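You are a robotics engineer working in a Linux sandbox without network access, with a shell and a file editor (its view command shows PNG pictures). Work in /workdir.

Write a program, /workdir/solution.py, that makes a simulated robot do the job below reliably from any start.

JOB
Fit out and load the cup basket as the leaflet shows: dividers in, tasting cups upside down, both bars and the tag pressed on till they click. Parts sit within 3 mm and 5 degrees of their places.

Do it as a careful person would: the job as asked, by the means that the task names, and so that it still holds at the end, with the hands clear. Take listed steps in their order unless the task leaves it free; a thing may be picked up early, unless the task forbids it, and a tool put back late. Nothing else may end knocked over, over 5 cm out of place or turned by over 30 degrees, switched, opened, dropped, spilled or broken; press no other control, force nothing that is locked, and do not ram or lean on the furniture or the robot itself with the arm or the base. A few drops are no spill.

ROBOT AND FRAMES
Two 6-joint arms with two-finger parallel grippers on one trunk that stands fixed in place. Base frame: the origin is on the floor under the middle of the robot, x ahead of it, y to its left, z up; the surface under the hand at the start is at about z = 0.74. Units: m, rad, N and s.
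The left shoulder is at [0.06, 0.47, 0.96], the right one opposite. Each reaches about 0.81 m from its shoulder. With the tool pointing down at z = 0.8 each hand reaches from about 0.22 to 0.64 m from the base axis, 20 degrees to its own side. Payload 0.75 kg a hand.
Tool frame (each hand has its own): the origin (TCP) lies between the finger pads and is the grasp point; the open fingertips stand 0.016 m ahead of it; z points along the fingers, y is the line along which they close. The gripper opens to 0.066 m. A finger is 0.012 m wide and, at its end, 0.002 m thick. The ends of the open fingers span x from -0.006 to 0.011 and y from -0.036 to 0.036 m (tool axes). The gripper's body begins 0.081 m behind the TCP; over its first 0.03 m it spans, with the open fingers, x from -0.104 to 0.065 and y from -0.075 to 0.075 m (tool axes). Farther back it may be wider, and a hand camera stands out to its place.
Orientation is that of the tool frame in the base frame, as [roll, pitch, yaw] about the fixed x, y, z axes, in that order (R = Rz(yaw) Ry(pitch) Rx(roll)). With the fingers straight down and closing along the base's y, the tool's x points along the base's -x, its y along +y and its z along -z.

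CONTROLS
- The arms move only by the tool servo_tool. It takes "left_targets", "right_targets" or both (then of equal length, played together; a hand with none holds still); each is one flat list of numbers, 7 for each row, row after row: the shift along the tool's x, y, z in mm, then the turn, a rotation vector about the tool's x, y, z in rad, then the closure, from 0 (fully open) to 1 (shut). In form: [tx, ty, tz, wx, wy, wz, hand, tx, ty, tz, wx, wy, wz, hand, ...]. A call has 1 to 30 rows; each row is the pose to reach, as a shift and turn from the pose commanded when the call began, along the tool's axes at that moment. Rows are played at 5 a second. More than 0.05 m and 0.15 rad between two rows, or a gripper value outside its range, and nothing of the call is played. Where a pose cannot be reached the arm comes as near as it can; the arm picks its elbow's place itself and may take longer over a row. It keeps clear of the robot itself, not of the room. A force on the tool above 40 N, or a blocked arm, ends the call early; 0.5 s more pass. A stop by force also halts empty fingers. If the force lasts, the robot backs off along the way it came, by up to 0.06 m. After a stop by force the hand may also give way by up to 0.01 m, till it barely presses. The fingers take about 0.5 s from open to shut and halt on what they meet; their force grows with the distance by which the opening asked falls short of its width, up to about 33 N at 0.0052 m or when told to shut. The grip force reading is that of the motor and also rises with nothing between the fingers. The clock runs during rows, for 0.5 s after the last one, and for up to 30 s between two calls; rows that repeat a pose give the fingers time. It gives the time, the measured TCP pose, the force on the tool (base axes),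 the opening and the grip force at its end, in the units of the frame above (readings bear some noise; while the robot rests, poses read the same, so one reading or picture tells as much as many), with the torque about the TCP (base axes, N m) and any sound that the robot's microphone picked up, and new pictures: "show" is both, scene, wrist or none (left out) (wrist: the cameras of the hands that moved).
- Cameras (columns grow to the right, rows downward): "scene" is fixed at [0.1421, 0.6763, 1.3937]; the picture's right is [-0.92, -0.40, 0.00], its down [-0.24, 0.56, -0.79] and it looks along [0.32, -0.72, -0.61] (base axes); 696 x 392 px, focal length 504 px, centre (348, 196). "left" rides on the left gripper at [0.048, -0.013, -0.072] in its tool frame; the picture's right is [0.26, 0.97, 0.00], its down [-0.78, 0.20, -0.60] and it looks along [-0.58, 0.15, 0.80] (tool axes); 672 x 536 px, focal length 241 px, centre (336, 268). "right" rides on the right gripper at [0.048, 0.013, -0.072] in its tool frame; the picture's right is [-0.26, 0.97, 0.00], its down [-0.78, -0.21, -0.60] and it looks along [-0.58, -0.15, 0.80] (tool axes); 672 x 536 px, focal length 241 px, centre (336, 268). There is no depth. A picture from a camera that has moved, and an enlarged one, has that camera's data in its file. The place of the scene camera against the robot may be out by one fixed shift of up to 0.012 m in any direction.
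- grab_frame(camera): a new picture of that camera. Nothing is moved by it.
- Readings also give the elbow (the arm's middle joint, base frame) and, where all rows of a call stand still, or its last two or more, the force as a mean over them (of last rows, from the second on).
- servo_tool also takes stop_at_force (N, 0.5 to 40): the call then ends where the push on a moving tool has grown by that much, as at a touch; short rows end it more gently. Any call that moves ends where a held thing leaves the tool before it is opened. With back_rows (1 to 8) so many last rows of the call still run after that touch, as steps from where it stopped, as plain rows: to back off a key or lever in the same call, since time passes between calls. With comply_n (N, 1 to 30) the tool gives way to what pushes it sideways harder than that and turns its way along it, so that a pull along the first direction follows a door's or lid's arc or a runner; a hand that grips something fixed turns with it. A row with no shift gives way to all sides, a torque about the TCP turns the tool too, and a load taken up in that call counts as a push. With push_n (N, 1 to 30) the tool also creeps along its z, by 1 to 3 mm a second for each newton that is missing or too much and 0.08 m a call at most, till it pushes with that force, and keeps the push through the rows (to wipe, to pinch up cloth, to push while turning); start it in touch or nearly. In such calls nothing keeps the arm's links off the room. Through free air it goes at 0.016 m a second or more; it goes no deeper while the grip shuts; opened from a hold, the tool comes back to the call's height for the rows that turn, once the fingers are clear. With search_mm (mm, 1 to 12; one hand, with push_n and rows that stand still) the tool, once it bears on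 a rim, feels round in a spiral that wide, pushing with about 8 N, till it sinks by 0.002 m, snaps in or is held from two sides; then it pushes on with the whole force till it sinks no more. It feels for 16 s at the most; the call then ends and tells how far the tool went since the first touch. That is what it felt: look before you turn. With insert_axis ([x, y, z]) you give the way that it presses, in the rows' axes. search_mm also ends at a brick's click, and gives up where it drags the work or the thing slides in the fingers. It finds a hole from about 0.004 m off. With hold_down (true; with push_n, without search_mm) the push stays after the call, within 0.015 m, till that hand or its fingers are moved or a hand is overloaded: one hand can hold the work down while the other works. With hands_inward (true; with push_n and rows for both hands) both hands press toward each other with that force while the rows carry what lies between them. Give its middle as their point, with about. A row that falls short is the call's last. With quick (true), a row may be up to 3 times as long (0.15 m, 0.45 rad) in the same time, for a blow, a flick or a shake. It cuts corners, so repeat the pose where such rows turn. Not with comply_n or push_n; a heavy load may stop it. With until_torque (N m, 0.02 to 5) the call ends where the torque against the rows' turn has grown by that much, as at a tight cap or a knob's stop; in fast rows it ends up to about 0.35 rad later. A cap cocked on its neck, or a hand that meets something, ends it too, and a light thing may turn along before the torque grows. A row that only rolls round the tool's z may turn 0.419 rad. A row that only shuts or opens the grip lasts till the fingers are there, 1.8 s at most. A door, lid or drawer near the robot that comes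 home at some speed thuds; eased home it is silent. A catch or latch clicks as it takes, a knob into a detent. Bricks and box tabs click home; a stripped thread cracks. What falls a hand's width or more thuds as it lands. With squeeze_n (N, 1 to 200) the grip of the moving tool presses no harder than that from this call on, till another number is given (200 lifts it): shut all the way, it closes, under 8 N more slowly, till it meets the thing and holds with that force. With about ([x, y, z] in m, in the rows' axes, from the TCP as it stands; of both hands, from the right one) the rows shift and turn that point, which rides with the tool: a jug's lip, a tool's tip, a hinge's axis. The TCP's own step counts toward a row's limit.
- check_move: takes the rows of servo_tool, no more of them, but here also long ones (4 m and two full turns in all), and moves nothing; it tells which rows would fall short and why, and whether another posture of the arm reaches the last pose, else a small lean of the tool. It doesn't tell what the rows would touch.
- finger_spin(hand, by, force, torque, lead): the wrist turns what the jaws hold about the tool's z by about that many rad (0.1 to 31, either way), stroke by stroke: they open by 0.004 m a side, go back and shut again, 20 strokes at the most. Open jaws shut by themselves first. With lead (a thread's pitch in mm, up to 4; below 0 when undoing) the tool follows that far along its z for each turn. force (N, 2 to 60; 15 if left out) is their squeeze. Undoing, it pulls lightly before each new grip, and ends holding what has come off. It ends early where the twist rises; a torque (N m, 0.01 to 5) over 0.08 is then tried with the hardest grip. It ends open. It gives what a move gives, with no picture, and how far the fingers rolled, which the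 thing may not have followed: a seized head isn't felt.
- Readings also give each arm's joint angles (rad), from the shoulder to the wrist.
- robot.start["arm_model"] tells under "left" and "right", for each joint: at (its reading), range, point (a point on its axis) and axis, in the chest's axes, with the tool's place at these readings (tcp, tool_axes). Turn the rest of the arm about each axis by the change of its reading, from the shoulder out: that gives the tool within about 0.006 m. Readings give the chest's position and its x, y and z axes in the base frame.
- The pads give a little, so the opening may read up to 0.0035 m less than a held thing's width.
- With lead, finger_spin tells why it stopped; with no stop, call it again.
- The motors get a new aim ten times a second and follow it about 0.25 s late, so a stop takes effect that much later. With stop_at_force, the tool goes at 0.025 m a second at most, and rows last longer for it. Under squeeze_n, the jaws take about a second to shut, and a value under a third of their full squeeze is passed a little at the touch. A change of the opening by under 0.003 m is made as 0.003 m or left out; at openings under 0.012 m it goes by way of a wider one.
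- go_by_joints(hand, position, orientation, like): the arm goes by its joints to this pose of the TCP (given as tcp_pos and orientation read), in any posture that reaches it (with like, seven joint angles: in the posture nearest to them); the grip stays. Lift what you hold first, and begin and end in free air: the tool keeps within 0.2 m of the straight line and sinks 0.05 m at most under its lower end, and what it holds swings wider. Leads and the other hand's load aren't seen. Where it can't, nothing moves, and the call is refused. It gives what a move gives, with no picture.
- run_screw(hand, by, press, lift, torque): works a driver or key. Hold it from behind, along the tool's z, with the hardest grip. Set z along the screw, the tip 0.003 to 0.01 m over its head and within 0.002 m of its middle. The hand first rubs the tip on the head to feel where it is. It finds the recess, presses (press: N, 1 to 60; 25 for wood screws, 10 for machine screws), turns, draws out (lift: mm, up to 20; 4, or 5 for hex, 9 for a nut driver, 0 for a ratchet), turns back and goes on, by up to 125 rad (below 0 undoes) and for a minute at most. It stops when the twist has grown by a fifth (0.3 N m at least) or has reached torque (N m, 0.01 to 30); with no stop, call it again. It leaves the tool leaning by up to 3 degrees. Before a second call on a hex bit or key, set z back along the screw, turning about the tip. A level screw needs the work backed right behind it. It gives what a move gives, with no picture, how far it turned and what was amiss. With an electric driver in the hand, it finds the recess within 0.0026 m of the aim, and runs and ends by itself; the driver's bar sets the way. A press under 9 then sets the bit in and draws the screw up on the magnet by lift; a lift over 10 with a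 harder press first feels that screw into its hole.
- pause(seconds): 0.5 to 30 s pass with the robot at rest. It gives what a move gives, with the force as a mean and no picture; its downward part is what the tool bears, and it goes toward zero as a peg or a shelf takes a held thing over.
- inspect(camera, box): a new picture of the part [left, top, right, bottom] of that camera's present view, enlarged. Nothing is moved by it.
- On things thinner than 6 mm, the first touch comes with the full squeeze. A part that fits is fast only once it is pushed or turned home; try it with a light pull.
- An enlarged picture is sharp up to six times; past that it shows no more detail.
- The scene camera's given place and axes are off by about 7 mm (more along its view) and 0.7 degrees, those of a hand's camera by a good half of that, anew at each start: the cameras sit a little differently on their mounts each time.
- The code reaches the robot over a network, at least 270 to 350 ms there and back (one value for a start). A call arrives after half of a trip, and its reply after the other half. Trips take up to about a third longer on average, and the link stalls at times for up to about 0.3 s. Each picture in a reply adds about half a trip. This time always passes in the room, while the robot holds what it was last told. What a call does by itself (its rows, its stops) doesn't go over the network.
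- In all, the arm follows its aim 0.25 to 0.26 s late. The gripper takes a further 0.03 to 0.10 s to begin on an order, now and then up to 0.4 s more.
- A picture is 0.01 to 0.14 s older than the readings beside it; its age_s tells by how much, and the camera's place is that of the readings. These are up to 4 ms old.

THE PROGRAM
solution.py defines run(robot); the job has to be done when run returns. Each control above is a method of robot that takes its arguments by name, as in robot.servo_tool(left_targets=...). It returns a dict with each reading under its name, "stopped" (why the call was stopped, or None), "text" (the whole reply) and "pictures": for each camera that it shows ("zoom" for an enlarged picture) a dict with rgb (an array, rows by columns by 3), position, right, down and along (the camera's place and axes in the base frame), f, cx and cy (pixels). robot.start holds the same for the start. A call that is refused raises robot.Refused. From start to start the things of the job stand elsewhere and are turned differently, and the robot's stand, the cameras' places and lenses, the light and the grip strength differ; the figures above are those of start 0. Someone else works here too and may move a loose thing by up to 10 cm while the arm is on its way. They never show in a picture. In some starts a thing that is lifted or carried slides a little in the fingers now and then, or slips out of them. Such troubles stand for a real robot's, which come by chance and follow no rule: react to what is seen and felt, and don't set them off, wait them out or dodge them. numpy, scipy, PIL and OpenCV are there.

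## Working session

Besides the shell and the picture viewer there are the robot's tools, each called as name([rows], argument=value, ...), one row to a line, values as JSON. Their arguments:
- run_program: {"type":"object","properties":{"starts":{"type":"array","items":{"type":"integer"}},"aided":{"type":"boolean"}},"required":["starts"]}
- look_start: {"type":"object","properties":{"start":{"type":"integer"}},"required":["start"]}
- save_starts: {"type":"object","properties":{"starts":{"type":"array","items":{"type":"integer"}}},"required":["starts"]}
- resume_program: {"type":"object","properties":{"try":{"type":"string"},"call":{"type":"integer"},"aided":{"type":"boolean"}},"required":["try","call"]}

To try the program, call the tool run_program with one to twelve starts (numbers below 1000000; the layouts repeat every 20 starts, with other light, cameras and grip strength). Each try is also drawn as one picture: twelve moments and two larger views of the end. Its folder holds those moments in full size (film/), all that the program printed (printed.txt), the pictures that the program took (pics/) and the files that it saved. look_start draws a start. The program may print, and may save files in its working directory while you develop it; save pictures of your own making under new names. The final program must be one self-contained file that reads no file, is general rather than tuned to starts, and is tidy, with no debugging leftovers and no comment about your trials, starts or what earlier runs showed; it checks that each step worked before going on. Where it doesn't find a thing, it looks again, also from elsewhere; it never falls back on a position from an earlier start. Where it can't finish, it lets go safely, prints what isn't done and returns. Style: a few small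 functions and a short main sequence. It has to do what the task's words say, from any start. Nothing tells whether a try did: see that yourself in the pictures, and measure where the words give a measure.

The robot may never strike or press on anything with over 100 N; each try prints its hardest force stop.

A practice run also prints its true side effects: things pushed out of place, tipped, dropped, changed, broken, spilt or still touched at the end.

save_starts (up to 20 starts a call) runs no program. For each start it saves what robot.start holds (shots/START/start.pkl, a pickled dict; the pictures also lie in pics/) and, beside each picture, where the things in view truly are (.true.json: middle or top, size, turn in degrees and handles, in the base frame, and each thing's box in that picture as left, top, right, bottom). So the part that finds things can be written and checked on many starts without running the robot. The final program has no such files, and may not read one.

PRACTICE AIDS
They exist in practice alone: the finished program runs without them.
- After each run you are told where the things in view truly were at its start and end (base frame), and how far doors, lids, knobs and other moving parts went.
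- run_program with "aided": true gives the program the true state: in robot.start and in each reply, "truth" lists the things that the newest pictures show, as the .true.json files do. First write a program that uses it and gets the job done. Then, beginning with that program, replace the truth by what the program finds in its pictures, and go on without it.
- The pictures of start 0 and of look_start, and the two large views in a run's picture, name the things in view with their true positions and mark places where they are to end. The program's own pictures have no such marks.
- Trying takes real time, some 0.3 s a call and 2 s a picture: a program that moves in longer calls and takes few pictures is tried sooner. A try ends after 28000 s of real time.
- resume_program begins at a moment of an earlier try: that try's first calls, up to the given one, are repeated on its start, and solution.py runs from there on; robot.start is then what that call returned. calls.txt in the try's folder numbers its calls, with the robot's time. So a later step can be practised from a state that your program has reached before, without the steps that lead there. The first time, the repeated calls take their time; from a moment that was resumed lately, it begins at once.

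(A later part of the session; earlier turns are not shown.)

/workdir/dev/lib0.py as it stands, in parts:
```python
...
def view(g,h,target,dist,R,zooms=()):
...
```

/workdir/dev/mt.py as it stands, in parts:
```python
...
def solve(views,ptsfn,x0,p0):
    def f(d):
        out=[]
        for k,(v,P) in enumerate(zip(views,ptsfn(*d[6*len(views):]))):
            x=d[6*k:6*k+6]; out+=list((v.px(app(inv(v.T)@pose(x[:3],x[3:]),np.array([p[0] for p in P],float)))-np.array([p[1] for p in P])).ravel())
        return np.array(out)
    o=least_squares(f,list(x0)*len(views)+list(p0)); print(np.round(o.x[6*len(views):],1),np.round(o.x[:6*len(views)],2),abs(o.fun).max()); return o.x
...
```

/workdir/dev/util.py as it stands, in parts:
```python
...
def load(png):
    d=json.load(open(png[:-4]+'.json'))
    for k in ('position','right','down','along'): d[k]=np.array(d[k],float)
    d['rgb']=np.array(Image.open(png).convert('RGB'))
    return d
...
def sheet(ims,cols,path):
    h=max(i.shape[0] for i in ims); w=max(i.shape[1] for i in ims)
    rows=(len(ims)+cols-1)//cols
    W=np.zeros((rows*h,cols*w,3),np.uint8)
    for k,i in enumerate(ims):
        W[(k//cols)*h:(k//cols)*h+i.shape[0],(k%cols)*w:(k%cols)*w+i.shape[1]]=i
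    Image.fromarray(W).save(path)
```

View /workdir/tmp/a.png

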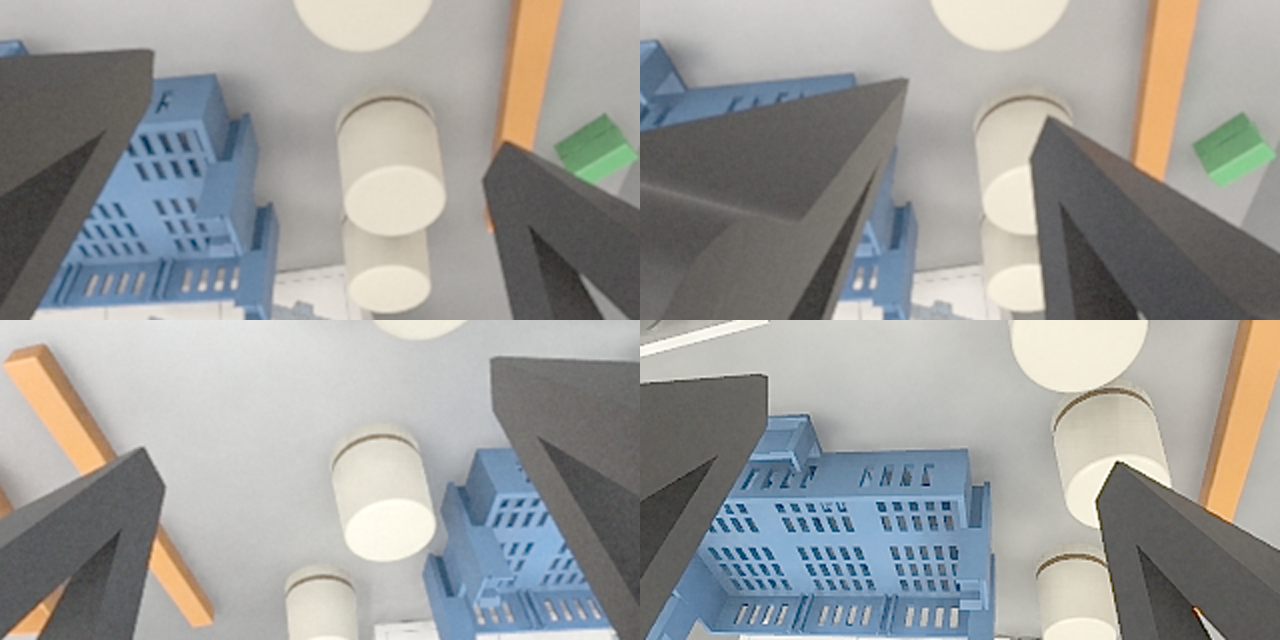

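```bash
mkdir -p /workdir/src && cd /workdir/src && cat > p0_head.py <<'EOF'
"""Fit out and load the cup basket: dividers, cups, bars and tag.

Lengths are in mm and poses are 4 x 4 matrices. Things are measured by fitting the edges of
their shapes to the hand cameras' pictures; the idle hand watches the working one.
"""
import itertools

import cv2
import numpy as np
from scipy.optimize import least_squares
from scipy.spatial import ConvexHull
from scipy.spatial.transform import Rotation

inv, norm, rad = np.linalg.inv, np.linalg.norm, np.radians


class Trouble(Exception):
    """A step that did not work."""


# ---------------------------------------------------------------- poses

def pose(shift=(0, 0, 0), turn=(0, 0, 0)):
    T = np.eye(4)
    T[:3, :3], T[:3, 3] = cv2.Rodrigues(np.array(turn, float))[0], shift
    return T


def flat(x=0, y=0, z=0, yaw=0):
    return pose((x, y, z), (0, 0, yaw))


def twist(T):
    """The shift and the rotation vector of a pose."""
    return np.r_[T[:3, 3], Rotation.from_matrix(T[:3, :3]).as_rotvec()]


def carry(T, points):
    return np.asarray(points) @ T[:3, :3].T + T[:3, 3]


def heading(T):
    return np.arctan2(T[1, 0], T[0, 0])


def unit(v):
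    return v / (norm(v, axis=-1, keepdims=True) + 1e-12)


def ramp(value, low, high):
    return np.clip((value - low) / (high - low), 0, 1)

EOF
cat > p1_shapes.py <<'EOF'

# ---------------------------------------------------------------- shapes

def box(xs, ys, zs):
    return np.array(list(itertools.product(xs, ys, zs)), float)


def rounded(xs, ys, zs, radius):
    """A box with rounded edges."""
    corners = box(xs, ys, zs)
    sides = np.sign(corners - corners.mean(0))
    ball = unit(np.array([p for p in itertools.product((0, 1, 2), repeat=3) if max(p) == 2]))
    return (corners[:, None] + radius * sides[:, None] * (ball - 1)).reshape(-1, 3)


def circle(radius, z, count=48):
    angle = np.arange(count) * 2 * np.pi / count
    return np.c_[radius * np.cos(angle), radius * np.sin(angle), np.full(count, z)]


def opening(middle, a, b, normal):
    """The four sides of a hole with half widths a and b, as marks."""
    corners = np.add(middle, np.array([[-1, -1], [1, -1], [1, 1], [-1, 1]]) @ [a, b])
    return [(.85 * p + .15 * q, .15 * p + .85 * q, normal) for p, q in zip(corners, np.roll(corners, 1, 0))]


class Shape:
    """Convex pieces and marks on them, kept as points along their edges and as bounding boxes."""

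    def __init__(self, colour, pieces, marks=(), step=2.5):
        self.colour = colour
        self.boxes = np.array([[p.min(0), p.max(0)] for p in pieces])
        edges = [(a, b, n, n, -1) for a, b, n in marks]
        for k, piece in enumerate(pieces):
            hull = ConvexHull(piece)
            normals = hull.equations[:, :3]
            for i, corner in itertools.product(range(len(normals)), range(3)):
                j = hull.neighbors[i, corner]
                if i < j and normals[i] @ normals[j] < .99999:
                    edges.append((*piece[np.delete(hull.simplices[i], corner)], normals[i], normals[j], k))
        a, b, n1, n2, owner = (np.array(column) for column in zip(*edges))
        lengths = norm(b - a, axis=1)
        ends = np.cumsum(lengths)
        at = np.arange(step / 2, ends[-1], step)
        i = np.searchsorted(ends, at)
        points = b[i] + (a - b)[i] * ((ends[i] - at) / lengths[i])[:, None]
        buried = self.contains(points, .01) & (owner[i, None] != np.arange(len(pieces))) & (owner[i, None] >= 0)
        self.points, i = points[~buried.any(1)], i[~buried.any(1)]
        self.along, self.faces = unit(b - a)[i], np.stack([n1[i], n2[i]])
        self.outward = unit(n1 + n2)[i]
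        self.sharp = (owner[i] < 0) | ((n1 * n2).sum(1)[i] < .3)

    def contains(self, points, margin):
        """For each point and box, whether the point lies within the margin of the box."""
        return ((points[:, None] > self.boxes[:, 0] - margin) & (points[:, None] < self.boxes[:, 1] + margin)).all(2)

    def hides(self, points, eye):
        """Which points lie behind one of the boxes."""
        way = unit(eye - points)[:, None, None] + 1e-9
        cuts = (self.boxes + [[.05], [-.05]] - points[:, None, None]) / way
        enter, leave = cuts.min(2).max(2), cuts.max(2).min(2)
        return ((enter > 0) & (enter < leave) & (enter < norm(eye - points, axis=1)[:, None])).any(1)

    def edges_from(self, eye):
        """Which points lie on the outline and which on a crease that faces the eye."""
        first, second = (eye @ n.T > (n * self.points).sum(1) for n in self.faces)
        return first != second, first & second & self.sharp


def basket_shape():
    pieces, marks = [box((-72, 72), (-108, 108), (0, 4))], []
    for s in (-1, 1):
        pieces += [box((s * 72, s * 76), (-112, 112), (0, 40)), box((-72, 72), (s * 108, s * 112), (0, 40)),
                   box((-103, -89), (s * 16.4, s * 20.7), (3, 29.4))]
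        for k in (-1, 1):
            x = 36 * k
            pieces += [box((k * 2.3, k * 5.6), (s * 103, s * 108), (4, 38.6)),
                       box((x - 13.5, x + 13.5), (s * 112, s * 124), (0, 67)),
                       box((x - 13.5, x + 13.5), (s * 119.9, s * 124), (67, 78))]
            for m in (-1, 1):
                pieces += [box((s * 67, s * 72), (x + m * 2.3, x + m * 5.6), (4, 38.6)),
                           box((x + m * 9.3, x + m * 13.5), (s * 109.6, s * 119.9), (67, 74.3))]
        for y in (-72, 0, 72):
            for i, j in itertools.product((-20, 0, 20), range(-22, 23, 11)):
                marks += opening((36 * s + i, y + j, 4), (7.8, 0, 0), (0, 2.8, 0), (0, 0, 1))
            for j, (x, side) in itertools.product((-18, -6, 6, 18), ((76, 1), (71.9, -1))):
                marks += opening((s * x, y + j, 23.3), (0, 3, 0), (0, 0, 8.75), (s * side, 0, 0))
    pieces += [box((-105, -76), (-21, 21), (0, 3)), box((-97.9, -94.3), (-16.4, 16.4), (3, 26.4))]
    return Shape('blue', pieces, marks, 3.5)


def cup_shape():
    band = [(p, q, unit(p * (1, 1, 0))) for r, z in ((28.2, 7), (28, 11))
            for p, q in zip(circle(r, z), np.roll(circle(r, z), 1, 0))]
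    rings = ((28.5, 0), (25, 56), (24.6, 57.5), (23.5, 58.6), (22, 59))
    return Shape('cream', [np.vstack([circle(r, z) for r, z in rings])], band)


def plate_shape(half):
    return Shape(None, [box((-2, 2), (-half, half), (0, 40))])


def finger_shape(s):
    return Shape('dark', [np.vstack([box((-3, 9), (0, s * 1.5), [16]), box((-11, 14), (0, s * 15), [-14])])], step=1)


BASKET, CUP, LONG, SHORT = basket_shape(), cup_shape(), plate_shape(107.5), plate_shape(71.5)
BASKET_BLOCK = Shape('blue', [box((-76, 76), (-112, 112), (0, 40))])
RACK = Shape('dark', [box((-43, 43), (-60, 60), (0, 3))])
BAR = Shape('orange', [rounded((-9, 9), (-119.5, 119.5), (0, 14.5), 2)])
TAG = Shape('green', [rounded((-7, 7), (-16, 16), (0, 27.5), 2)], step=1)
FINGERS = {s: finger_shape(s) for s in (-1, 1)}

EOF
cat > p2_vision.py <<'EOF'

# ---------------------------------------------------------------- seeing

class Thing:
    """A shape at a pose in its holder's frame; spread is how far a fit may shift and turn it."""

    def __init__(self, shape, T, spread=(0,) * 6, holder=None):
        self.shape, self.T, self.spread, self.holder = shape, T, spread, holder

    def world(self):
        return self.holder.world() @ self.T if self.holder else self.T

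    def chain(self):
        return [self] + (self.holder.chain() if self.holder else [])


def colour_cast(picture):
    """How a camera tints grey, from a picture of the mostly grey room."""
    rgb = picture['rgb'].reshape(-1, 3).astype(np.float32)
    logs = np.log(rgb[(rgb.min(1) > 60) & (rgb.max(1) < 245)] + 8)
    return np.median(logs - logs.mean(1, keepdims=True), 0)


class View:
    """A picture, its camera, and how much each pixel has each colour."""

    def __init__(self, picture, camera, cast):
        self.camera, self.f = camera, picture['f']
        self.centre = np.array([picture['cx'], picture['cy']]) - .5
        rgb = cv2.GaussianBlur(picture['rgb'].astype(np.float32), (0, 0), .8)
        self.size, self.image = np.array(rgb.shape[1::-1]), np.sqrt(rgb / 255 + .01)
        r, g, b = np.moveaxis(np.log(rgb + 8) - cast, 2, 0)
        grey = (r + g + b) / 3
        self.colours = {'blue': ramp(b - r, .25, .55), 'green': ramp(g - np.maximum(r, b), .12, .3),
                        'orange': ramp(r - g, .22, .42) * ramp(r - b, .5, .8), 'dark': ramp(grey, 5.1, 4.1),
                        'cream': ramp((r + g) / 2 - b, .02, .12) * ramp(abs(r - g), .25, .15) * ramp(grey, 3.8, 4.2)}

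    def relative(self, thing):
        return inv(self.camera.world()) @ thing.world()

    def pixels(self, points):
        """Where points in the camera's frame show."""
        return self.centre + self.f * points[..., :2] / np.maximum(points[..., 2:], 1)

    def inside(self, pixels):
        return ((pixels > 3) & (pixels < self.size - 4)).all(-1)

    def sample(self, pixels, colour=None):
        image = self.colours[colour] if colour else self.image
        return cv2.remap(image, pixels.astype(np.float32), None, cv2.INTER_LINEAR, borderMode=cv2.BORDER_REPLICATE)


def visible_edges(view, thing, scene):
    """The indices of the thing's edge points that are in sight, and which of them are on its outline."""
    shape, C = thing.shape, view.relative(thing)
    outline, crease = shape.edges_from(inv(C)[:3, 3])
    i = np.flatnonzero((outline | crease) & view.inside(view.pixels(carry(C, shape.points))))
    for other in {thing, *scene}:
        D = inv(view.relative(other))
        i = i[~other.shape.hides(carry(D @ C, shape.points[i]), D[:3, 3])]
    return i, outline[i]


def match_edges(view, thing, scene, reach):
    """Look across each visible edge point, by up to reach mm, for an edge in the picture."""
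    shape, C = thing.shape, view.relative(thing)
    i, outline = visible_edges(view, thing, scene)
    points = carry(C, shape.points[i])
    at, zoom = view.pixels(points), view.f / points[:, 2]
    along = unit(view.pixels(points + shape.along[i] @ C[:3, :3].T) - at)
    across = along[:, ::-1] * (-1, 1)
    across *= np.sign(((view.pixels(points + shape.outward[i] @ C[:3, :3].T) - at) * across).sum(1) + 1e-9)[:, None]
    if not len(i):
        return points, at, across, zoom, np.zeros(0, bool)
    step = np.maximum(reach * zoom, 2)[:, None] / 12
    offsets, half = np.arange(-13, 14) * step, np.maximum(step, .8)

    def profile(shift, colour=None):
        line = at[:, None] + (offsets + shift)[..., None] * across[:, None]
        return sum(view.sample(line + k * along[:, None], colour) for k in (-1, 0, 1)) / 3

    contrast = norm(profile(half) - profile(-half), axis=2)
    merit = np.minimum(contrast, .1) * np.exp(-1.5 * (np.arange(-13, 14) / 12) ** 2)
    if shape.colour:
        inner, outer = profile(-half - 1.5, shape.colour), profile(half + 1.5, shape.colour)
        plain = outline[:, None] & (len(shape.boxes) == 1)
        merit *= ramp(np.where(plain, inner - outer + .15 * inner, np.maximum(inner, outer)), .05, .5)
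    before, here, after = contrast[:, :-2], contrast[:, 1:-1], contrast[:, 2:]
    merit = merit[:, 1:-1] * (here >= before) * (here > after) * (here > .015)
    peak = (np.arange(len(i)), merit.argmax(1))
    fine = (before - after)[peak] / (2 * np.minimum((before - 2 * here + after)[peak], -1e-9))
    found = merit[peak] > 0
    offset = np.where(found, peak[1] - 12 + fine, 0)[:, None] * step
    return shape.points[i], at + offset * across, across, zoom, found


def fit(views, things, scene=(), reaches=(4, 2.5, 1.5, 1)):
    """Move the things, and what holds them and the cameras, till their edges lie on the pictures'.

    Gives for each thing the share of its visible edge points that ended on an edge.
    """
    links = [link for start in [view.camera for view in views] + list(things) for link in start.chain()]
    loose = [(link, link.T, np.array(link.spread)) for link in dict.fromkeys(links) if any(link.spread)]
    state = np.zeros(6 * len(loose))
    free = np.flatnonzero([spread for _, _, spread in loose])

    def errors(state):
        for (link, T, spread), part in zip(loose, state.reshape(-1, 6)):
            link.T = T @ pose(*(part * spread).reshape(2, 3))
        return np.concatenate([((view.pixels(carry(view.relative(thing), points)) - at) * across).sum(1)
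                               / (.3 + .2 * reach * zoom) for view, thing, points, at, across, zoom, _ in sights])

    for reach in reaches:
        sights = [(view, thing, *match_edges(view, thing, scene, reach)) for view in views for thing in things]
        trust = np.concatenate([sight[-1] * min(1, 150 / (1 + sight[-1].sum())) for sight in sights])
        for _ in range(3):
            error = errors(state)
            slopes = np.array([errors(state + 1e-4 * np.eye(len(state))[k]) - error for k in free]) / 1e-4
            weighted = slopes * trust / (1 + error ** 2 / 2) ** 2
            state[free] -= np.linalg.solve(weighted @ slopes.T + np.eye(len(free)), weighted @ error + state[free])
        good = (abs(errors(state)) < 1.2) & (trust > 0)
    owner = np.concatenate([np.full(len(sight[-1]), things.index(sight[1])) for sight in sights])
    return [good[owner == k].sum() / max(20, (owner == k).sum()) for k in range(len(things))]


def rate(view, shape, poses, width):
    """How well the shape's outline parts its colour from the rest at each of many poses."""
    C = inv(view.camera.world()) @ poses
    i = np.arange(0, len(shape.points), 1 + len(shape.points) // 500)
    scores = []
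    for part in np.array_split(C, 1 + len(C) // 2000):
        outline = shape.edges_from(inv(part)[:, :3, 3])[0][:, i]
        inner, outer = (view.pixels((shape.points[i] + side * shape.outward[i]) @ part[:, :3, :3].transpose(0, 2, 1)
                                    + part[:, None, :3, 3]) for side in (-width, width))
        step = view.sample(inner, shape.colour) - view.sample(outer, shape.colour)
        if not shape.colour:
            step = ramp(norm(step, axis=2), 0, .15)
        scores.append((step * outline * view.inside(outer)).sum(1) / np.maximum(outline.sum(1), 1))
    return np.concatenate(scores)

EOF
cat > /workdir/dev/fing.py <<'EOF'
import sys; sys.path.insert(0,'/workdir/dev')
for f in('p0_head','p1_shapes','p2_vision'): exec(open(f'/workdir/src/{f}.py').read())
from util import load,sheet,pickle,glob
np.set_printoptions(suppress=True,linewidth=200,precision=2)
def mount(s):
    T=np.eye(4); T[:3,:3]=Rotation.from_euler('xyz',[-36.65,0,90-14.85*s],degrees=True).as_matrix(); T[:3,3]=48.4,-12.8*s,-72.6; return T
data=[]
for s in range(20):
    st=pickle.load(open(f'/workdir/shots/{s}/start.pkl','rb'))
    for h,sg in(('left',1),('right',-1)):
        pics=[(st['pictures'][h],66.)]
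        if s in(0,10,15):
            D=pickle.load(open(f'/workdir/runs/010_start{s}/band.pkl','rb')); gaps=[d[6]*1000 for d in D if d[0]==h][:3]
            fs=sorted(glob.glob(f'/workdir/runs/010_start{s}/pics/*_{h}.png'))[1:4]; pics+=[(load(f),g) for f,g in zip(fs,gaps)]
        cam=Thing(None,mount(sg),(4,4,4,.006,.006,.006)); cast=colour_cast(st['pictures'][h])
        data.append((s,h,cam,[(View(p,cam,cast),g) for p,g in pics]))
def fshape(s,P): return Shape('dark',[np.vstack([box((P[0],P[1]),(0,s*P[2]),[16]),box((P[3],P[4]),(0,s*P[5]),[-9])])],step=1)
def overlay(v,things,rgb,scene=()):
    im=(255*(rgb/255.)**.6).astype(np.uint8)
    for t in things:
        i,o=visible_edges(v,t,scene)
        for u,w in np.round(v.pixels(carry(v.relative(t),t.shape.points[i]))).astype(int): im[w,u]=(255,0,0)
    return im
if __name__=='__main__':
    P=np.array([-3,9,1.5,-10,13,12])
    out=[]
    for s,h,cam,vs in data[:8]:
        v,g=vs[0]; F=[Thing(fshape(k,P),flat(y=k*g/2)) for k in(-1,1)]
        for f in F: f.shape.sharp[:]=False
        print(s,h,fit([v],F,(),(10,8,6,4,2,1)),cam.T[:3,3])
        out.append(overlay(v,F,((v.image**2-.01)*255).clip(0,255))[160:330,170:506])
    sheet(out,4,'/workdir/tmp/a.png')
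EOF
cd /workdir/dev && time python3 fing.py
```

```text
0 left [np.float64(0.36), np.float64(0.31)] [ 46.46 -11.   -73.93]
0 right [np.float64(0.41), np.float64(0.43)] [ 46.72  11.45 -69.05]
1 left [np.float64(0.34), np.float64(0.32)] [ 45.6  -10.37 -72.44]
1 right [np.float64(0.33), np.float64(0.37)] [ 42.3   14.72 -70.95]
2 left [np.float64(0.32), np.float64(0.24)] [ 50.41 -14.68 -72.95]
2 right [np.float64(0.34), np.float64(0.38)] [ 42.58  12.5  -69.93]
3 left [np.float64(0.5), np.float64(0.47)] [ 46.37 -14.31 -70.69]
3 right [np.float64(0.43), np.float64(0.42)] [ 46.75  14.94 -71.8 ]
real	0m4.675s
user	0m3.484s
sys	0m0.987s
```

View /workdir/tmp/a.png

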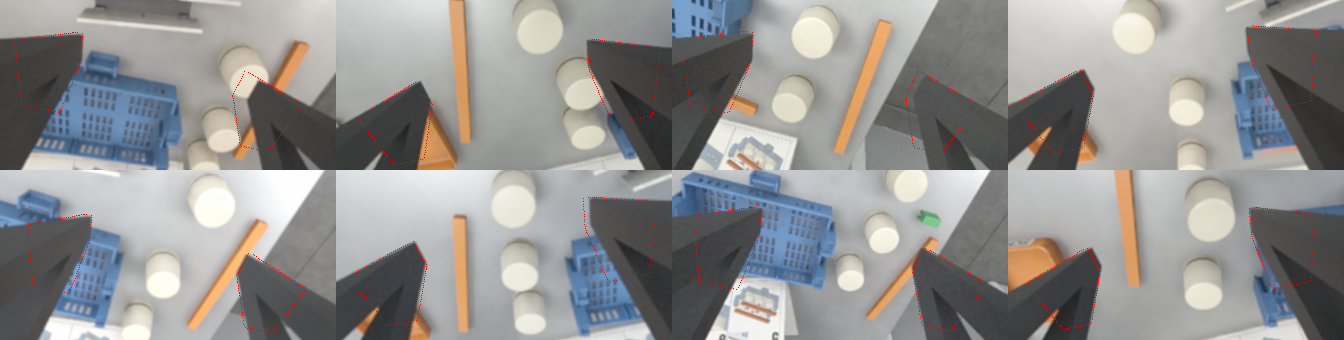

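```bash
cd /workdir/src && python3 - <<'EOF'
s=open('p2_vision.py').read()
s=s.replace("""        plain = outline[:, None] & (len(shape.boxes) == 1)
        merit *= ramp(np.where(plain, inner - outer + .15 * inner, np.maximum(inner, outer)), .05, .5)
""","""        merit *= ramp(np.where(outline[:, None], 1.2 * inner - outer, np.maximum(inner, outer)), .05, .5)
""")
s=s.replace("weighted = slopes * trust / (1 + error ** 2 / 2) ** 2","weighted = slopes * trust / (1 + error ** 2)")
open('p2_vision.py','w').write(s)
EOF
cd /workdir/dev && python3 - <<'EOF'
from fing import *
P=np.array([-3,9,1.5,-10,13,12.])
def fs(P,g):
    F=[Thing(fshape(k,P),flat(y=k*g/2)) for k in(-1,1)]
    for f in F: f.shape.sharp[:]=False
    return F
sh=np.array([pose(d) for d in itertools.product(np.arange(-9,9.1,1.5),repeat=3)])
for s,h,cam,vs in data:
    v,g=vs[0]; sc=sum(rate(v,f.shape,sh@f.T,1.5) for f in fs(P,g)); cam.T=inv(sh[sc.argmax()])@cam.T
def resid(P,T,obs):
    out=[]
    for v,g,k,at in obs:
        X=np.vstack([box((P[0],P[1]),(0,k*P[2]),[16]),box((P[3],P[4]),(0,k*P[5]),[-20])*[1,1,1]]); X[4:]=X[:4]+(np.c_[X[4:,:2],X[4:,2]*0-9]-X[:4])*1.4
        p=v.pixels(carry(inv(T),X+[0,k*g/2,0])); e=ConvexHull(p).equations
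        out.append((at@e[:,:2].T+e[:,2]).max(1))
    return np.concatenate(out)
for it,r in enumerate((3,2,1.5,1,1)):
    O=[]
    for s,h,cam,vs in data:
        obs=[]
        for v,g in vs:
            for k,f in zip((-1,1),fs(P,g)):
                X,at,n,z,ok=match_edges(v,f,(),r); ok&=X[:,2]>-7; obs.append((v,g,k,at[ok]))
        O.append(obs)
    # joint GN
    Ts=[d[2].T for d in data]; N=len(data)
    for _ in range(3):
        A=np.zeros((6+6*N,)*2); b=np.zeros(6+6*N)
        for j,(obs,d) in enumerate(zip(O,data)):
            T=d[2].T; M=mount(1 if d[1]=='left' else -1); e=resid(P,T,obs); S=np.array([3,3,3,.005,.005,.005])
            J=[(resid(P+1e-3*u,T,obs)-e)/1e-3 for u in np.eye(6)]+[(resid(P,T@pose(*(1e-3*u*S).reshape(2,3)),obs)-e)/1e-3 for u in np.eye(6)]
            J=np.array(J); w=2/(1+(e/(.5*r))**2); ix=np.r_[0:6,6+6*j:12+6*j]
            A[np.ix_(ix,ix)]+=(J*w)@J.T; b[ix]+=(J*w)@e; A[ix[6:],ix[6:]]+=1; b[ix[6:]]+=twist(inv(M)@T)/S
        x=-np.linalg.solve(A+np.eye(len(b))*1e-3,b); P=P+x[:6]
        for j,d in enumerate(data): d[2].T=d[2].T@pose(*(x[6+6*j:12+6*j]*S).reshape(2,3))
    print(P)
D=[]
for obs,d in zip(O,data):
    M=mount(1 if d[1]=='left' else -1); t=twist(d[2].T@inv(M)); D.append(np.r_[d[2].T[:3,3]-M[:3,3],np.degrees(t[3:])]); print(d[0],d[1],D[-1],np.median(abs(resid(P,d[2].T,obs))).round(2),sum(len(o[3]) for o in obs))
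print(np.mean(D,0),np.std(D,0))
EOF
```

```text
[-0.2   9.8   0.52 -4.95 14.97 11.09]
[-0.24  9.49  1.47 -4.78 15.17 10.54]
[-0.23  9.42  1.7  -4.79 15.16 10.58]
[-0.19  9.43  1.71 -4.9  15.08 10.89]
[-0.24  9.35  1.71 -5.05 14.96 11.  ]
0 left [-3.58  0.04  7.62  0.42  0.22 -0.32] 0.23 458
0 right [ 0.4  -1.88  3.66 -0.37  0.16 -0.1 ] 0.18 464
1 left [ 3.39  4.16 -9.76 -0.51  0.    0.66] 0.37 82
1 right [-3.11  1.29 -0.96 -0.47 -0.15 -0.01] 0.15 116
2 left [ 3.98 -0.81 -1.5   0.35  0.27  0.12] 0.25 115
2 right [-3.94 -2.61  5.38 -0.33 -0.21 -0.27] 0.12 116
3 left [ 1.1  -0.24 -0.43  0.3  -0.1   0.26] 0.19 116
3 right [ 1.04  0.1  -1.34 -0.4   0.1  -0.06] 0.16 116
4 left [-4.29 -6.57  0.86  1.03  0.2  -0.72] 0.38 113
4 right [ 3.27  0.85 -6.29 -0.18 -0.1  -0.37] 0.18 116
5 left [ 1.61  1.75 -5.88  0.18  0.   -0.01] 0.14 115
5 right [ 2.55 -0.86  2.68 -0.29 -0.07  0.07] 0.09 116
6 left [-2.43 -1.34 -3.57  0.44 -0.12  0.13] 0.3 115
6 right [-3.57 -1.47  0.05 -0.35 -0.15 -0.23] 0.16 116
7 left [ 4.9  -3.36 -4.81  0.2  -0.11  0.14] 0.24 115
7 right [-3.27 -4.71  9.72 -0.21 -0.09 -0.36] 0.13 116
8 left [ 3.2   2.36  0.37  0.1   0.   -0.14] 0.18 115
8 right [ 0.73 -1.85 -0.19 -0.3   0.15 -0.18] 0.14 116
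9 left [ 2.84 -1.04  3.36  0.63  0.05 -0.34] 0.25 116
9 right [-2.99 -2.43  3.9  -0.3  -0.15 -0.21] 0.2 116
10 left [ 1.82 -1.99 -2.6   0.38  0.05 -0.53] 0.2 431
10 right [-3.9  -1.51  5.28 -0.3  -0.19  0.09] 0.22 458
11 left [-2.13  2.67  8.36  0.45  0.02 -0.  ] 0.14 116
11 right [ 1.15 -1.81  6.14 -0.14 -0.01 -0.03] 0.15 116
12 left [-1.61  0.69 -0.34  0.4  -0.   -0.1 ] 0.17 116
12 right [ 1.81  1.28 -8.62 -0.4   0.13 -0.12] 0.18 114
13 left [ 1.08  1.22  2.88  0.45  0.18 -0.06] 0.21 116
13 right [ 4.12 -4.78 -0.09 -0.5   0.08  0.52] 0.1 116
14 left [-3.41  1.54  4.5   0.44 -0.16  0.13] 0.24 116
14 right [-5.37 -1.34  9.55 -0.69  0.    0.18] 0.27 116
15 left [-0.96  4.7   6.6   0.24  0.11  0.15] 0.18 462
15 right [-4.41 -4.53  6.44 -0.58  0.07 -0.18] 0.2 461
16 left [ 1.55  4.13 -4.12  0.34  0.09 -0.27] 0.11 116
16 right [ 0.12 -2.71 -0.43 -0.37  0.04  0.02] 0.13 116
17 left [ 3.27 -0.51 -1.47  0.25  0.09  0.09] 0.12 116
17 right [ 4.8  -0.39  3.   -0.62  0.12  0.25] 0.19 116
18 left [-0.98 -2.32  2.82  0.42  0.06  0.15] 0.27 116
18 right [-1.06  0.09  3.91 -0.53 -0.1  -0.11] 0.19 116
19 left [-3.76  4.09  4.53  0.45 -0.26 -0.01] 0.18 116
19 right [ 3.21 -0.34  2.85 -0.35  0.07  0.25] 0.12 116
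[-0.07 -0.51  1.3  -0.02  0.01 -0.04] [3.   2.54 4.67 0.43 0.13 0.26]
```

```bash
cd /workdir/dev && cat > fing2.py <<'EOF'
from fing import *
P=np.array([-.2,9.4,1.7,-5,15,11.,0,0])
def pts(k,P,ext=1.):
    X=np.vstack([box((P[0],P[1]),(k*P[6],k*P[2]),[16]),box((P[3],P[4]),(k*P[7],k*P[5]),[-9])]); X[4:]=X[:4]+(X[4:]-X[:4])*ext; return X
def fs(P,g):
    F=[Thing(Shape('dark',[pts(k,P)],step=1),flat(y=k*g/2)) for k in(-1,1)]
    for f in F: f.shape.sharp[:]=False
    return F
sh=np.array([pose(d) for d in itertools.product(np.arange(-12,12.1,1.5),repeat=3)])
for s,h,cam,vs in data:
    v,g=vs[0]; sc=sum(rate(v,f.shape,sh@f.T,1.5) for f in fs(P,g)); cam.T=inv(sh[sc.argmax()])@cam.T
def resid(P,T,obs):
    out=[]
    for v,g,k,at in obs:
        p=v.pixels(carry(inv(T),pts(k,P,1.4)+[0,k*g/2,0])); e=ConvexHull(p).equations
        out.append((at@e[:,:2].T+e[:,2]).max(1))
    return np.concatenate(out)
n=len(P)
for it,r in enumerate((3,2,1.5,1,1,1)):
    O=[]
    for s,h,cam,vs in data:
        obs=[]
        for v,g in vs:
            for k,f in zip((-1,1),fs(P,g)):
                X,at,nn,z,ok=match_edges(v,f,(),r); ok&=X[:,2]>-7; obs.append((v,g,k,at[ok]))
        O.append(obs)
    N=len(data)
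    for _ in range(3):
        A=np.zeros((n+6*N,)*2); b=np.zeros(n+6*N)
        for j,(obs,d) in enumerate(zip(O,data)):
            T=d[2].T; M=mount(1 if d[1]=='left' else -1); e=resid(P,T,obs); S=np.array([2.5,2.5,5,.005,.005,.005])
            J=[(resid(P+1e-3*u,T,obs)-e)/1e-3 for u in np.eye(n)]+[(resid(P,T@pose(*(1e-3*u*S).reshape(2,3)),obs)-e)/1e-3 for u in np.eye(6)]
            J=np.array(J); w=2/(1+(e/(.5*r))**2); ix=np.r_[0:n,n+6*j:n+6+6*j]
            A[np.ix_(ix,ix)]+=(J*w)@J.T; b[ix]+=(J*w)@e; A[ix[n:],ix[n:]]+=1; b[ix[n:]]+=twist(inv(M)@T)/S
        x=-np.linalg.solve(A+np.eye(len(b))*1e-3,b); P=P+x[:n]
        for j,d in enumerate(data): d[2].T=d[2].T@pose(*(x[n+6*j:n+6+6*j]*S).reshape(2,3))
    print(P)
D=[]
for obs,d in zip(O,data):
    M=mount(1 if d[1]=='left' else -1); t=twist(inv(M)@d[2].T); D.append(np.r_[t[:3],np.degrees(t[3:]),np.median(abs(resid(P,d[2].T,obs)))])
    if d[0] in(0,4,10,15): print(d[0],d[1],D[-1],sum(len(o[3]) for o in obs))
D=np.array(D)
for k in(0,1): print(np.mean(D[k::2],0),np.std(D[k::2],0))
EOF
python3 fing2.py; python3 an3.py | head -12
```

```text
[-0.78  8.95  1.81 -8.8  14.15 12.6   0.11  2.02]
[-0.92  8.67  2.32 -9.49 14.   12.55  0.07  2.31]
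[-0.92  8.59  2.49 -9.7  13.95 12.58  0.04  2.38]
[-0.92  8.57  2.47 -9.74 13.93 12.58  0.04  2.39]
[-0.9   8.57  2.48 -9.75 13.93 12.57  0.04  2.39]
[-0.91  8.56  2.47 -9.76 13.92 12.58  0.04  2.39]
0 left [-1.64 -1.44  8.48  0.26  0.2  -0.33  0.14] 477
0 right [-0.96 -1.97  3.13  0.09 -0.08 -0.02  0.11] 488
4 left [-8.29  0.74  2.36  0.09 -0.14 -0.34  0.1 ] 122
4 right [ 0.84  1.27 -7.04 -0.19  0.12 -0.29  0.11] 122
10 left [-2.64 -0.16 -3.22 -0.02  0.51 -0.47  0.13] 474
10 right [ 0.66  0.48  6.88 -0.21 -0.26  0.1   0.1 ] 488
15 left [ 3.43 -1.99  6.64  0.04  0.12  0.11  0.1 ] 488
15 right [-2.39  0.78  8.52  0.08  0.2   0.05  0.1 ] 488
[-0.33 -0.07  0.33  0.03  0.04 -0.08  0.13] [2.9  2.3  5.1  0.13 0.15 0.25 0.04]
[-0.37 -0.42  2.45 -0.01 -0.03  0.07  0.11] [1.75 2.44 5.02 0.13 0.13 0.23 0.01]
[[  0.26  -0.77  -0.58  48.82]
 [  0.97   0.21   0.15 -12.45]
 [  0.    -0.6    0.8  -72.48]
 [  0.     0.     0.     1.  ]]
[509.61   9.67 741.21  -2.03  -0.     0.07  -0.16  -5.73  -1.44   0.32  -7.39   0.71   4.01   0.5   -0.4   -0.14   0.     0.     0.     0.     0.     0.  ]
rms [0.25 1.16 0.25 0.47 0.16 0.03]
[509.45  10.03 743.59  -2.02   0.    -0.57   0.49  -5.7   -1.28   0.3   -7.35   1.45   3.09   0.61  -0.37  -0.12   0.     0.2   -0.78  -2.51  -0.15   0.  ]
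rms [0.27 1.13 0.31 0.45 0.16 0.04]
004_start4/pics/000_left.png [-1.06  0.29  1.2  -0.    1.67 -1.05] [-0.25 -0.23  0.02 -0.05 -0.32  0.01]
004_start4/pics/005_left.png [-0.9   0.77  0.92 -0.    1.45 -0.9 ] [-0.54  0.12  0.06  0.04 -0.04 -0.02]
004_start4/pics/011_left.png [-0.8   0.67  1.24  0.    1.24 -0.2 ] [-0.05  0.03 -0.31  0.17  0.09  0.06]
004_start4/pics/017_left.png [-0.7   0.69  1.18  0.    1.26  0.86] [ 0.23 -1.3   0.01 -1.83  0.4  -0.04]
```

```bash
cd /workdir/src
python3 - <<'EOF'
s=open('p1_shapes.py').read()
a=s.index('def finger_shape'); b=s.index('BASKET, CUP')
s=s[:a]+'''def finger_shape(s):
    tip, back = box((-.9, 8.6), (0, s * 2.5), [16]), box((-9.8, 13.9), (s * 2.4, s * 12.6), [-9])
    return Shape('dark', [np.vstack([tip, back])], step=1)


'''+s[b:]
open('p1_shapes.py','w').write(s)
EOF
cat > /workdir/dev/boot2.py <<'EOF'
import sys,time; sys.path.insert(0,'/workdir/dev')
for f in('p0_head','p1_shapes','p2_vision'): exec(open(f'/workdir/src/{f}.py').read())
from util import load,sheet,pickle,glob
np.set_printoptions(suppress=True,linewidth=200,precision=2)
def overlay(v,things,scene=()):
    im=(255*((v.image**2-.01).clip(0,1))**.7).astype(np.uint8)
    for t in things:
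        i,o=visible_edges(v,t,scene)
        for u,w in np.round(v.pixels(carry(v.relative(t),t.shape.points[i]))).astype(int): im[w,u]=(255,0,0)
    return im
def camT(p):
    T=np.eye(4); T[:3,:3]=Rotation.from_matrix(np.stack([p['right'],p['down'],p['along']],1)).as_matrix(); T[:3,3]=np.array(p['position'])*1000; return T
def grid(xs,ys,yaws,z=740):
    g=np.array(list(itertools.product(xs,ys,yaws))); T=np.tile(np.eye(4),(len(g),1,1)); c,s=np.cos(g[:,2]),np.sin(g[:,2])
    T[:,0,0]=T[:,1,1]=c; T[:,1,0]=s; T[:,0,1]=-s; T[:,:2,3]=g[:,:2]; T[:,2,3]=z; return T
if __name__=='__main__':
  out=[]
  for f in sorted(glob.glob('/workdir/runs/010*/pics/0[05][34]_[lr]*.png'))+sorted(glob.glob('/workdir/runs/004*/pics/*_left.png')):
    p=load(f); cam=Thing(None,camT(p),(8,8,8,.05,.05,.05)); v=View(p,cam,colour_cast(p)); t0=time.time()
    G=grid(np.arange(400,720,8),np.arange(-150,300,8),rad([-10,-5,0,5,10])); sc=rate(v,BASKET_BLOCK,G,6)
    b=Thing(BASKET_BLOCK,G[sc.argmax()]); s0=fit([v],[b],(),(15,10,7)); b.shape=BASKET; s1=fit([v],[b],(),(7,5,4,3,2,1.5,1))
    print(f[14:],sc.max().round(2),b.T[:2,3],np.round(s0+s1,2),twist(inv(camT(p))@cam.T)*[1,1,1,57,57,57],round(time.time()-t0,1))
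    c=v.pixels(v.relative(b)[:3,3]).astype(int).clip(110,[560,420]); out.append(overlay(v,[b])[c[1]-90:c[1]+90,c[0]-110:c[0]+110])
  sheet(out,6,'/workdir/tmp/a.png')
EOF
cd /workdir/dev && python3 boot2.py
```

```text
010_start0/pics/003_left.png 0.4 [576.  26.] [0.38 0.16] [-0.95 -2.11  7.48  0.06  0.11 -2.12] 0.7
010_start0/pics/054_right.png 0.28 [552.   2.] [0.22 0.09] [11.14  9.47  6.41  1.27 -1.81 -0.05] 0.6
010_start10/pics/003_left.png 0.45 [632.  26.] [0.42 0.21] [-15.57  -6.25  -9.74   0.17   1.94  -2.36] 0.6
010_start10/pics/054_right.png 0.36 [592.  18.] [0.28 0.13] [ 7.26 -5.81 -1.4  -0.06 -0.66  1.88] 0.6
010_start15/pics/003_left.png 0.57 [616.  82.] [0.65 0.41] [ 3.96 -3.56  9.2  -0.09 -1.09 -1.33] 0.6
010_start15/pics/054_right.png 0.38 [680.  98.] [0.3  0.15] [-0.72 -0.1   0.81 -0.51  0.05 -0.08] 0.6
010_start24/pics/003_left.png 0.49 [512.  34.] [0.56 0.24] [ 4.21 14.44 -1.51  1.65 -1.2   1.5 ] 0.7
010_start24/pics/054_right.png 0.43 [528.  18.] [0.61 0.33] [ 9.64 -6.86 -5.44 -0.15 -1.55  1.31] 0.7
004_start4/pics/000_left.png 0.35 [544.  66.] [0.47 0.22] [-0.97 43.32 -1.03  4.79  0.62 -1.41] 0.7
004_start4/pics/005_left.png 0.42 [536.  90.] [0.5  0.19] [-13.66   4.42   0.85   0.8    2.43   1.  ] 0.6
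004_start4/pics/011_left.png 0.49 [520.  42.] [0.48 0.36] [24.17  1.22  5.8   0.61 -4.5   0.44] 0.7
004_start4/pics/017_left.png 0.55 [520.  34.] [0.64 0.5 ] [-1.77 -8.81  0.46 -2.3  -0.55 -2.84] 0.6
004_start4/pics/023_left.png 0.39 [544.  98.] [0.58 0.18] [-23.79  -8.74   5.35  -2.05   4.1   -3.11] 0.7
004_start4/pics/029_left.png 0.41 [560.  74.] [0.46 0.19] [ 0.63 -4.95 -1.78 -0.43 -0.01  0.18] 0.6
004_start4/pics/035_left.png 0.51 [520.  26.] [0.55 0.28] [ 1.12  1.36 -0.9  -0.01 -0.44 -0.1 ] 0.7
```

View /workdir/tmp/a.png

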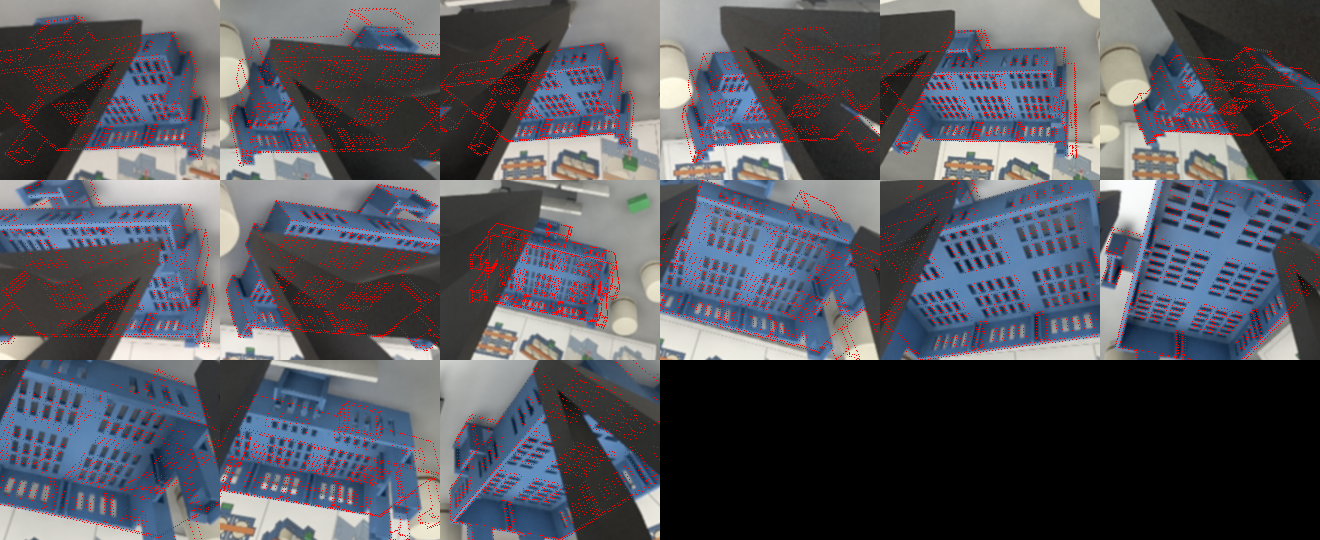

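```bash
cd /workdir/src && python3 - <<'EOF'
s=open('p0_head.py').read()
a=s.index('def pose('); b=s.index('def twist')
s=s[:a]+'''def pose(shift=(0, 0, 0), turn=(0, 0, 0)):
    T = np.eye(4)
    T[:3, :3], T[:3, 3] = cv2.Rodrigues(np.array(turn, float))[0], shift
    return T


def poses(twists):
    """Many poses at once, from rows of a shift and a rotation vector."""
    T = np.tile(np.eye(4), (len(twists), 1, 1))
    T[:, :3, :3], T[:, :3, 3] = Rotation.from_rotvec(twists[:, 3:]).as_matrix(), twists[:, :3]
    return T


def flat(x=0, y=0, z=0, yaw=0):
    return pose((x, y, z), (0, 0, yaw))


'''+s[b:]
open('p0_head.py','w').write(s)
s=open('p1_shapes.py').read()
s=s.replace("""BASKET_BLOCK = Shape('blue', [box((-76, 76), (-112, 112), (0, 40))])
""","""BASKET_BLOCK = Shape('blue', [box((-76, 76), (-112, 112), (0, 40)), box((-104, -76), (-21, 21), (0, 31))]
                     + [box((x - 13.5, x + 13.5), (s * 112, s * 124), (0, 78)) for x in (-36, 36) for s in (-1, 1)])
""")
a=s.index('def finger_shape'); b=s.index('BASKET, CUP')
s=s[:a]+'''def finger(side, length):
    """The corners of a finger's wedge, from its tip back by the given length."""
    tip, back = box((-.9, 8.6), (0, side * 2.5), [16]), box((-9.8, 13.9), (side * 2.4, side * 12.6), [-9])
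    return np.vstack([tip, tip + (back - tip) * length / 25])


'''+s[b:]
s=s.replace("FINGERS = {s: finger_shape(s) for s in (-1, 1)}\n","OPEN_FINGERS = Shape('dark', [finger(s, 25) + (0, 33 * s, 0) for s in (-1, 1)], step=1)\n")
open('p1_shapes.py','w').write(s)
s=open('p2_vision.py').read()
s=s.replace("""        self.size, self.image = np.array(rgb.shape[1::-1]), np.sqrt(rgb / 255 + .01)
""","""        self.image = np.sqrt(rgb / 255 + .01)
        self.clear = np.pad(np.ones(np.subtract(rgb.shape[:2], 8), np.uint8), 4)
""")
s=s.replace("""    def inside(self, pixels):
        return ((pixels > 3) & (pixels < self.size - 4)).all(-1)
""","""    def blank(self, corners):
        \"\"\"Rule out what lies behind a convex body, given in the camera's frame.\"\"\"
        outline = cv2.convexHull(np.clip(self.pixels(corners), -2e4, 2e4).astype(np.int32))
        cv2.fillConvexPoly(self.clear, outline, 0)
        cv2.polylines(self.clear, [outline], True, 0, int(4 + self.f / 60))

    def shows(self, pixels):
        u, v = np.moveaxis(np.clip(pixels, 0, np.subtract(self.clear.shape[::-1], 1)).astype(int), -1, 0)
        return self.clear[v, u] > 0
""")
s=s.replace("view.inside(","view.shows(")
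a=s.index('def rate(')
s=s[:a]+'''def rate(view, shape, places, width):
    """How well the shape's outline parts its colour from the rest at each of many places."""
    C = inv(view.camera.world()) @ places
    i = np.arange(0, len(shape.points), 1 + len(shape.points) // 500)
    scores = []
    for part in np.array_split(C, 1 + len(C) // 2000):
        outline = shape.edges_from(inv(part)[:, :3, 3])[0][:, i]
        inner, outer = (view.pixels((shape.points[i] + side * shape.outward[i]) @ part[:, :3, :3].transpose(0, 2, 1)
                                    + part[:, None, :3, 3]) for side in (-width, width))
        step = view.sample(inner, shape.colour) - view.sample(outer, shape.colour)
        if not shape.colour:
            step = ramp(norm(step, axis=2), 0, .15)
        scores.append((step * outline * view.shows(outer)).sum(1) / np.maximum(outline.sum(1), 1))
    return np.concatenate(scores)


def seek(views, shape, T, spread, widths):
    """The best-rated place near T, by drawing ever closer round the best of many random places."""
    random, mean, root = np.random.default_rng(0), np.zeros(6), np.diag(spread)
    for width in widths:
        twists = mean + random.normal(size=(1500, 6)) @ root
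        scores = sum(rate(view, shape, T @ poses(twists), width) for view in views)
        best = twists[np.argsort(scores)[-40:]]
        mean = best.mean(0)
        root = 1.2 * np.linalg.qr((best - mean) / len(best) ** .5, 'r')
    return T @ pose(mean[:3], mean[3:])

'''
open('p2_vision.py','w').write(s)
EOF
cd /workdir/dev && python3 - <<'EOF'
from boot2 import *
def mount(s):
    T=np.eye(4); T[:3,:3]=Rotation.from_euler('xyz',[-36.65,0,90-14.85*s],degrees=True).as_matrix(); T[:3,3]=48.4,-12.8*s,-72.6; return T
out=[]
for f in sorted(glob.glob('/workdir/runs/010*/pics/0[05][34]_[lr]*.png'))+sorted(glob.glob('/workdir/runs/004*/pics/*_left.png')):
    p=load(f); t0=time.time(); M=mount(1 if 'left' in f else -1)
    cam=Thing(None,M,(2.5,2.5,5,.004,.004,.004)); v=View(p,cam,colour_cast(p))
    cam.T=inv(seek([v],OPEN_FINGERS,np.eye(4),(4,4,6,0,0,0),(3,2,1)))@M; sf=fit([v],[Thing(OPEN_FINGERS,np.eye(4))],(),(2,1,.5)); M2=cam.T
    for s in(-1,1): v.blank(carry(inv(M2),finger(s,70)+(0,33*s,0)))
    cam.T=camT(p)@inv(M)@M2; cam.spread=(0,)*6
    G=grid(np.arange(400,720,10),np.arange(-150,300,10),rad([-10,0,10])); sc=rate(v,BASKET_BLOCK,G,8)
    T=seek([v],BASKET_BLOCK,G[sc.argmax()],(12,12,12,.06,.06,.08),(8,6,5,4,3,3,2,2))
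    b=Thing(BASKET,T,(5,5,5,.03,.03,.03)); s1=fit([v],[b],(),(4,3,2,2,1.5,1))
    print(f[14:],np.round(sf,2),twist(inv(M)@M2)[:3],sc.max().round(2),np.round(s1,2),twist(b.T)*[1,1,1,57,57,57],twist(inv(T)@b.T)*[1,1,1,57,57,57],round(time.time()-t0,1))
    im=overlay(v,[b]); im[v.clear==0,1]//=2
    c=v.pixels(v.relative(b)[:3,3]).astype(int).clip(110,[560,420]); out.append(im[c[1]-90:c[1]+90,c[0]-110:c[0]+110])
sheet(out,6,'/workdir/tmp/a.png')
EOF
```

```text
010_start0/pics/003_left.png [0.49] [-1.27 -1.48  8.19] 0.33 [0.6] [565.75  22.25 743.99  -1.16   0.85   1.25] [-3.48  1.36  4.23 -1.17  0.77 -0.58] 1.0
010_start0/pics/054_right.png [0.48] [-1.32 -1.81  2.89] 0.32 [0.55] [561.38  10.76 734.74  -0.54   2.4   -0.82] [-2.64 -1.56  3.34  0.93  0.62  0.57] 1.0
010_start10/pics/003_left.png [0.3] [ 1.41 -1.6   7.7 ] 0.36 [0.27] [664.41  23.49 712.31   1.9   -9.27   8.85] [ 0.15  0.43 -0.25  0.56 -1.31  0.52] 1.1
010_start10/pics/054_right.png [0.54] [0.23 0.69 6.65] 0.28 [0.49] [613.28  29.01 724.7   -2.28  -1.04   2.72] [-3.17 -1.1   2.73  0.42  1.57  1.  ] 1.1
010_start15/pics/003_left.png [0.51] [ 3.57 -2.07  6.73] 0.45 [0.72] [615.33  77.1  738.71   1.73  -0.06  -0.21] [-2.45  0.68  2.03  0.72 -0.21  0.46] 1.2
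010_start15/pics/054_right.png [0.57] [-2.18  0.66  8.39] 0.28 [0.4] [648.89  79.13 748.08   1.09  -3.54  -0.62] [-5.82 -3.14  4.31 -0.27 -0.28  0.25] 1.1
010_start24/pics/003_left.png [0.5] [-1.58  1.74 -3.44] 0.42 [0.73] [513.81  25.94 735.84   2.86  -1.24  -1.86] [-1.11  0.4  -0.17  0.04  0.88 -0.07] 1.0
010_start24/pics/054_right.png [0.45] [-0.93 -0.22 -5.06] 0.38 [0.75] [525.57  15.57 745.03   0.29   0.04  -2.85] [-1.19 -1.2   1.54 -0.37 -0.25 -0.62] 1.0
004_start4/pics/000_left.png [0.45] [-8.38  0.78  2.33] 0.33 [0.73] [532.19  32.93 750.44   2.68  -2.96  -0.43] [-0.41  1.17 -0.37  0.87 -0.36  0.35] 1.0
004_start4/pics/005_left.png [0.53] [-8.42  0.65  2.26] 0.32 [0.83] [521.78  26.36 746.39   2.92  -2.37  -1.11] [-0.48  0.86 -0.38  0.05 -0.02  0.4 ] 1.1
004_start4/pics/011_left.png [0.54] [-8.35  0.67  2.33] 0.31 [0.78] [516.91  23.65 741.45   2.88  -1.8   -1.75] [-0.86  0.34 -0.16 -0.33 -0.71 -0.16] 1.1
004_start4/pics/017_left.png [0.51] [-8.13  0.73  2.29] 0.53 [0.78] [515.33  25.6  738.23   2.9   -1.22  -1.79] [-0.35 -0.27 -0.48 -0.28 -0.62  0.28] 1.1
004_start4/pics/023_left.png [0.56] [-8.21  0.72  2.24] 0.29 [0.8] [517.88  20.86 745.25   2.79  -2.11  -1.83] [-0.5   0.81  0.97 -0.36  0.55  0.31] 1.0
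004_start4/pics/029_left.png [0.49] [-8.42  0.93  2.32] 0.37 [0.67] [519.11  16.47 748.85   2.25  -2.13  -2.23] [ 2.89  1.14 -0.35 -0.29 -0.12  0.91] 1.0
004_start4/pics/035_left.png [0.53] [-8.05  0.67  2.38] 0.46 [0.73] [511.5   17.67 739.71   2.39  -1.25  -2.69] [-0.53 -0.56 -0.03  0.04  0.19 -0.06] 1.1
```

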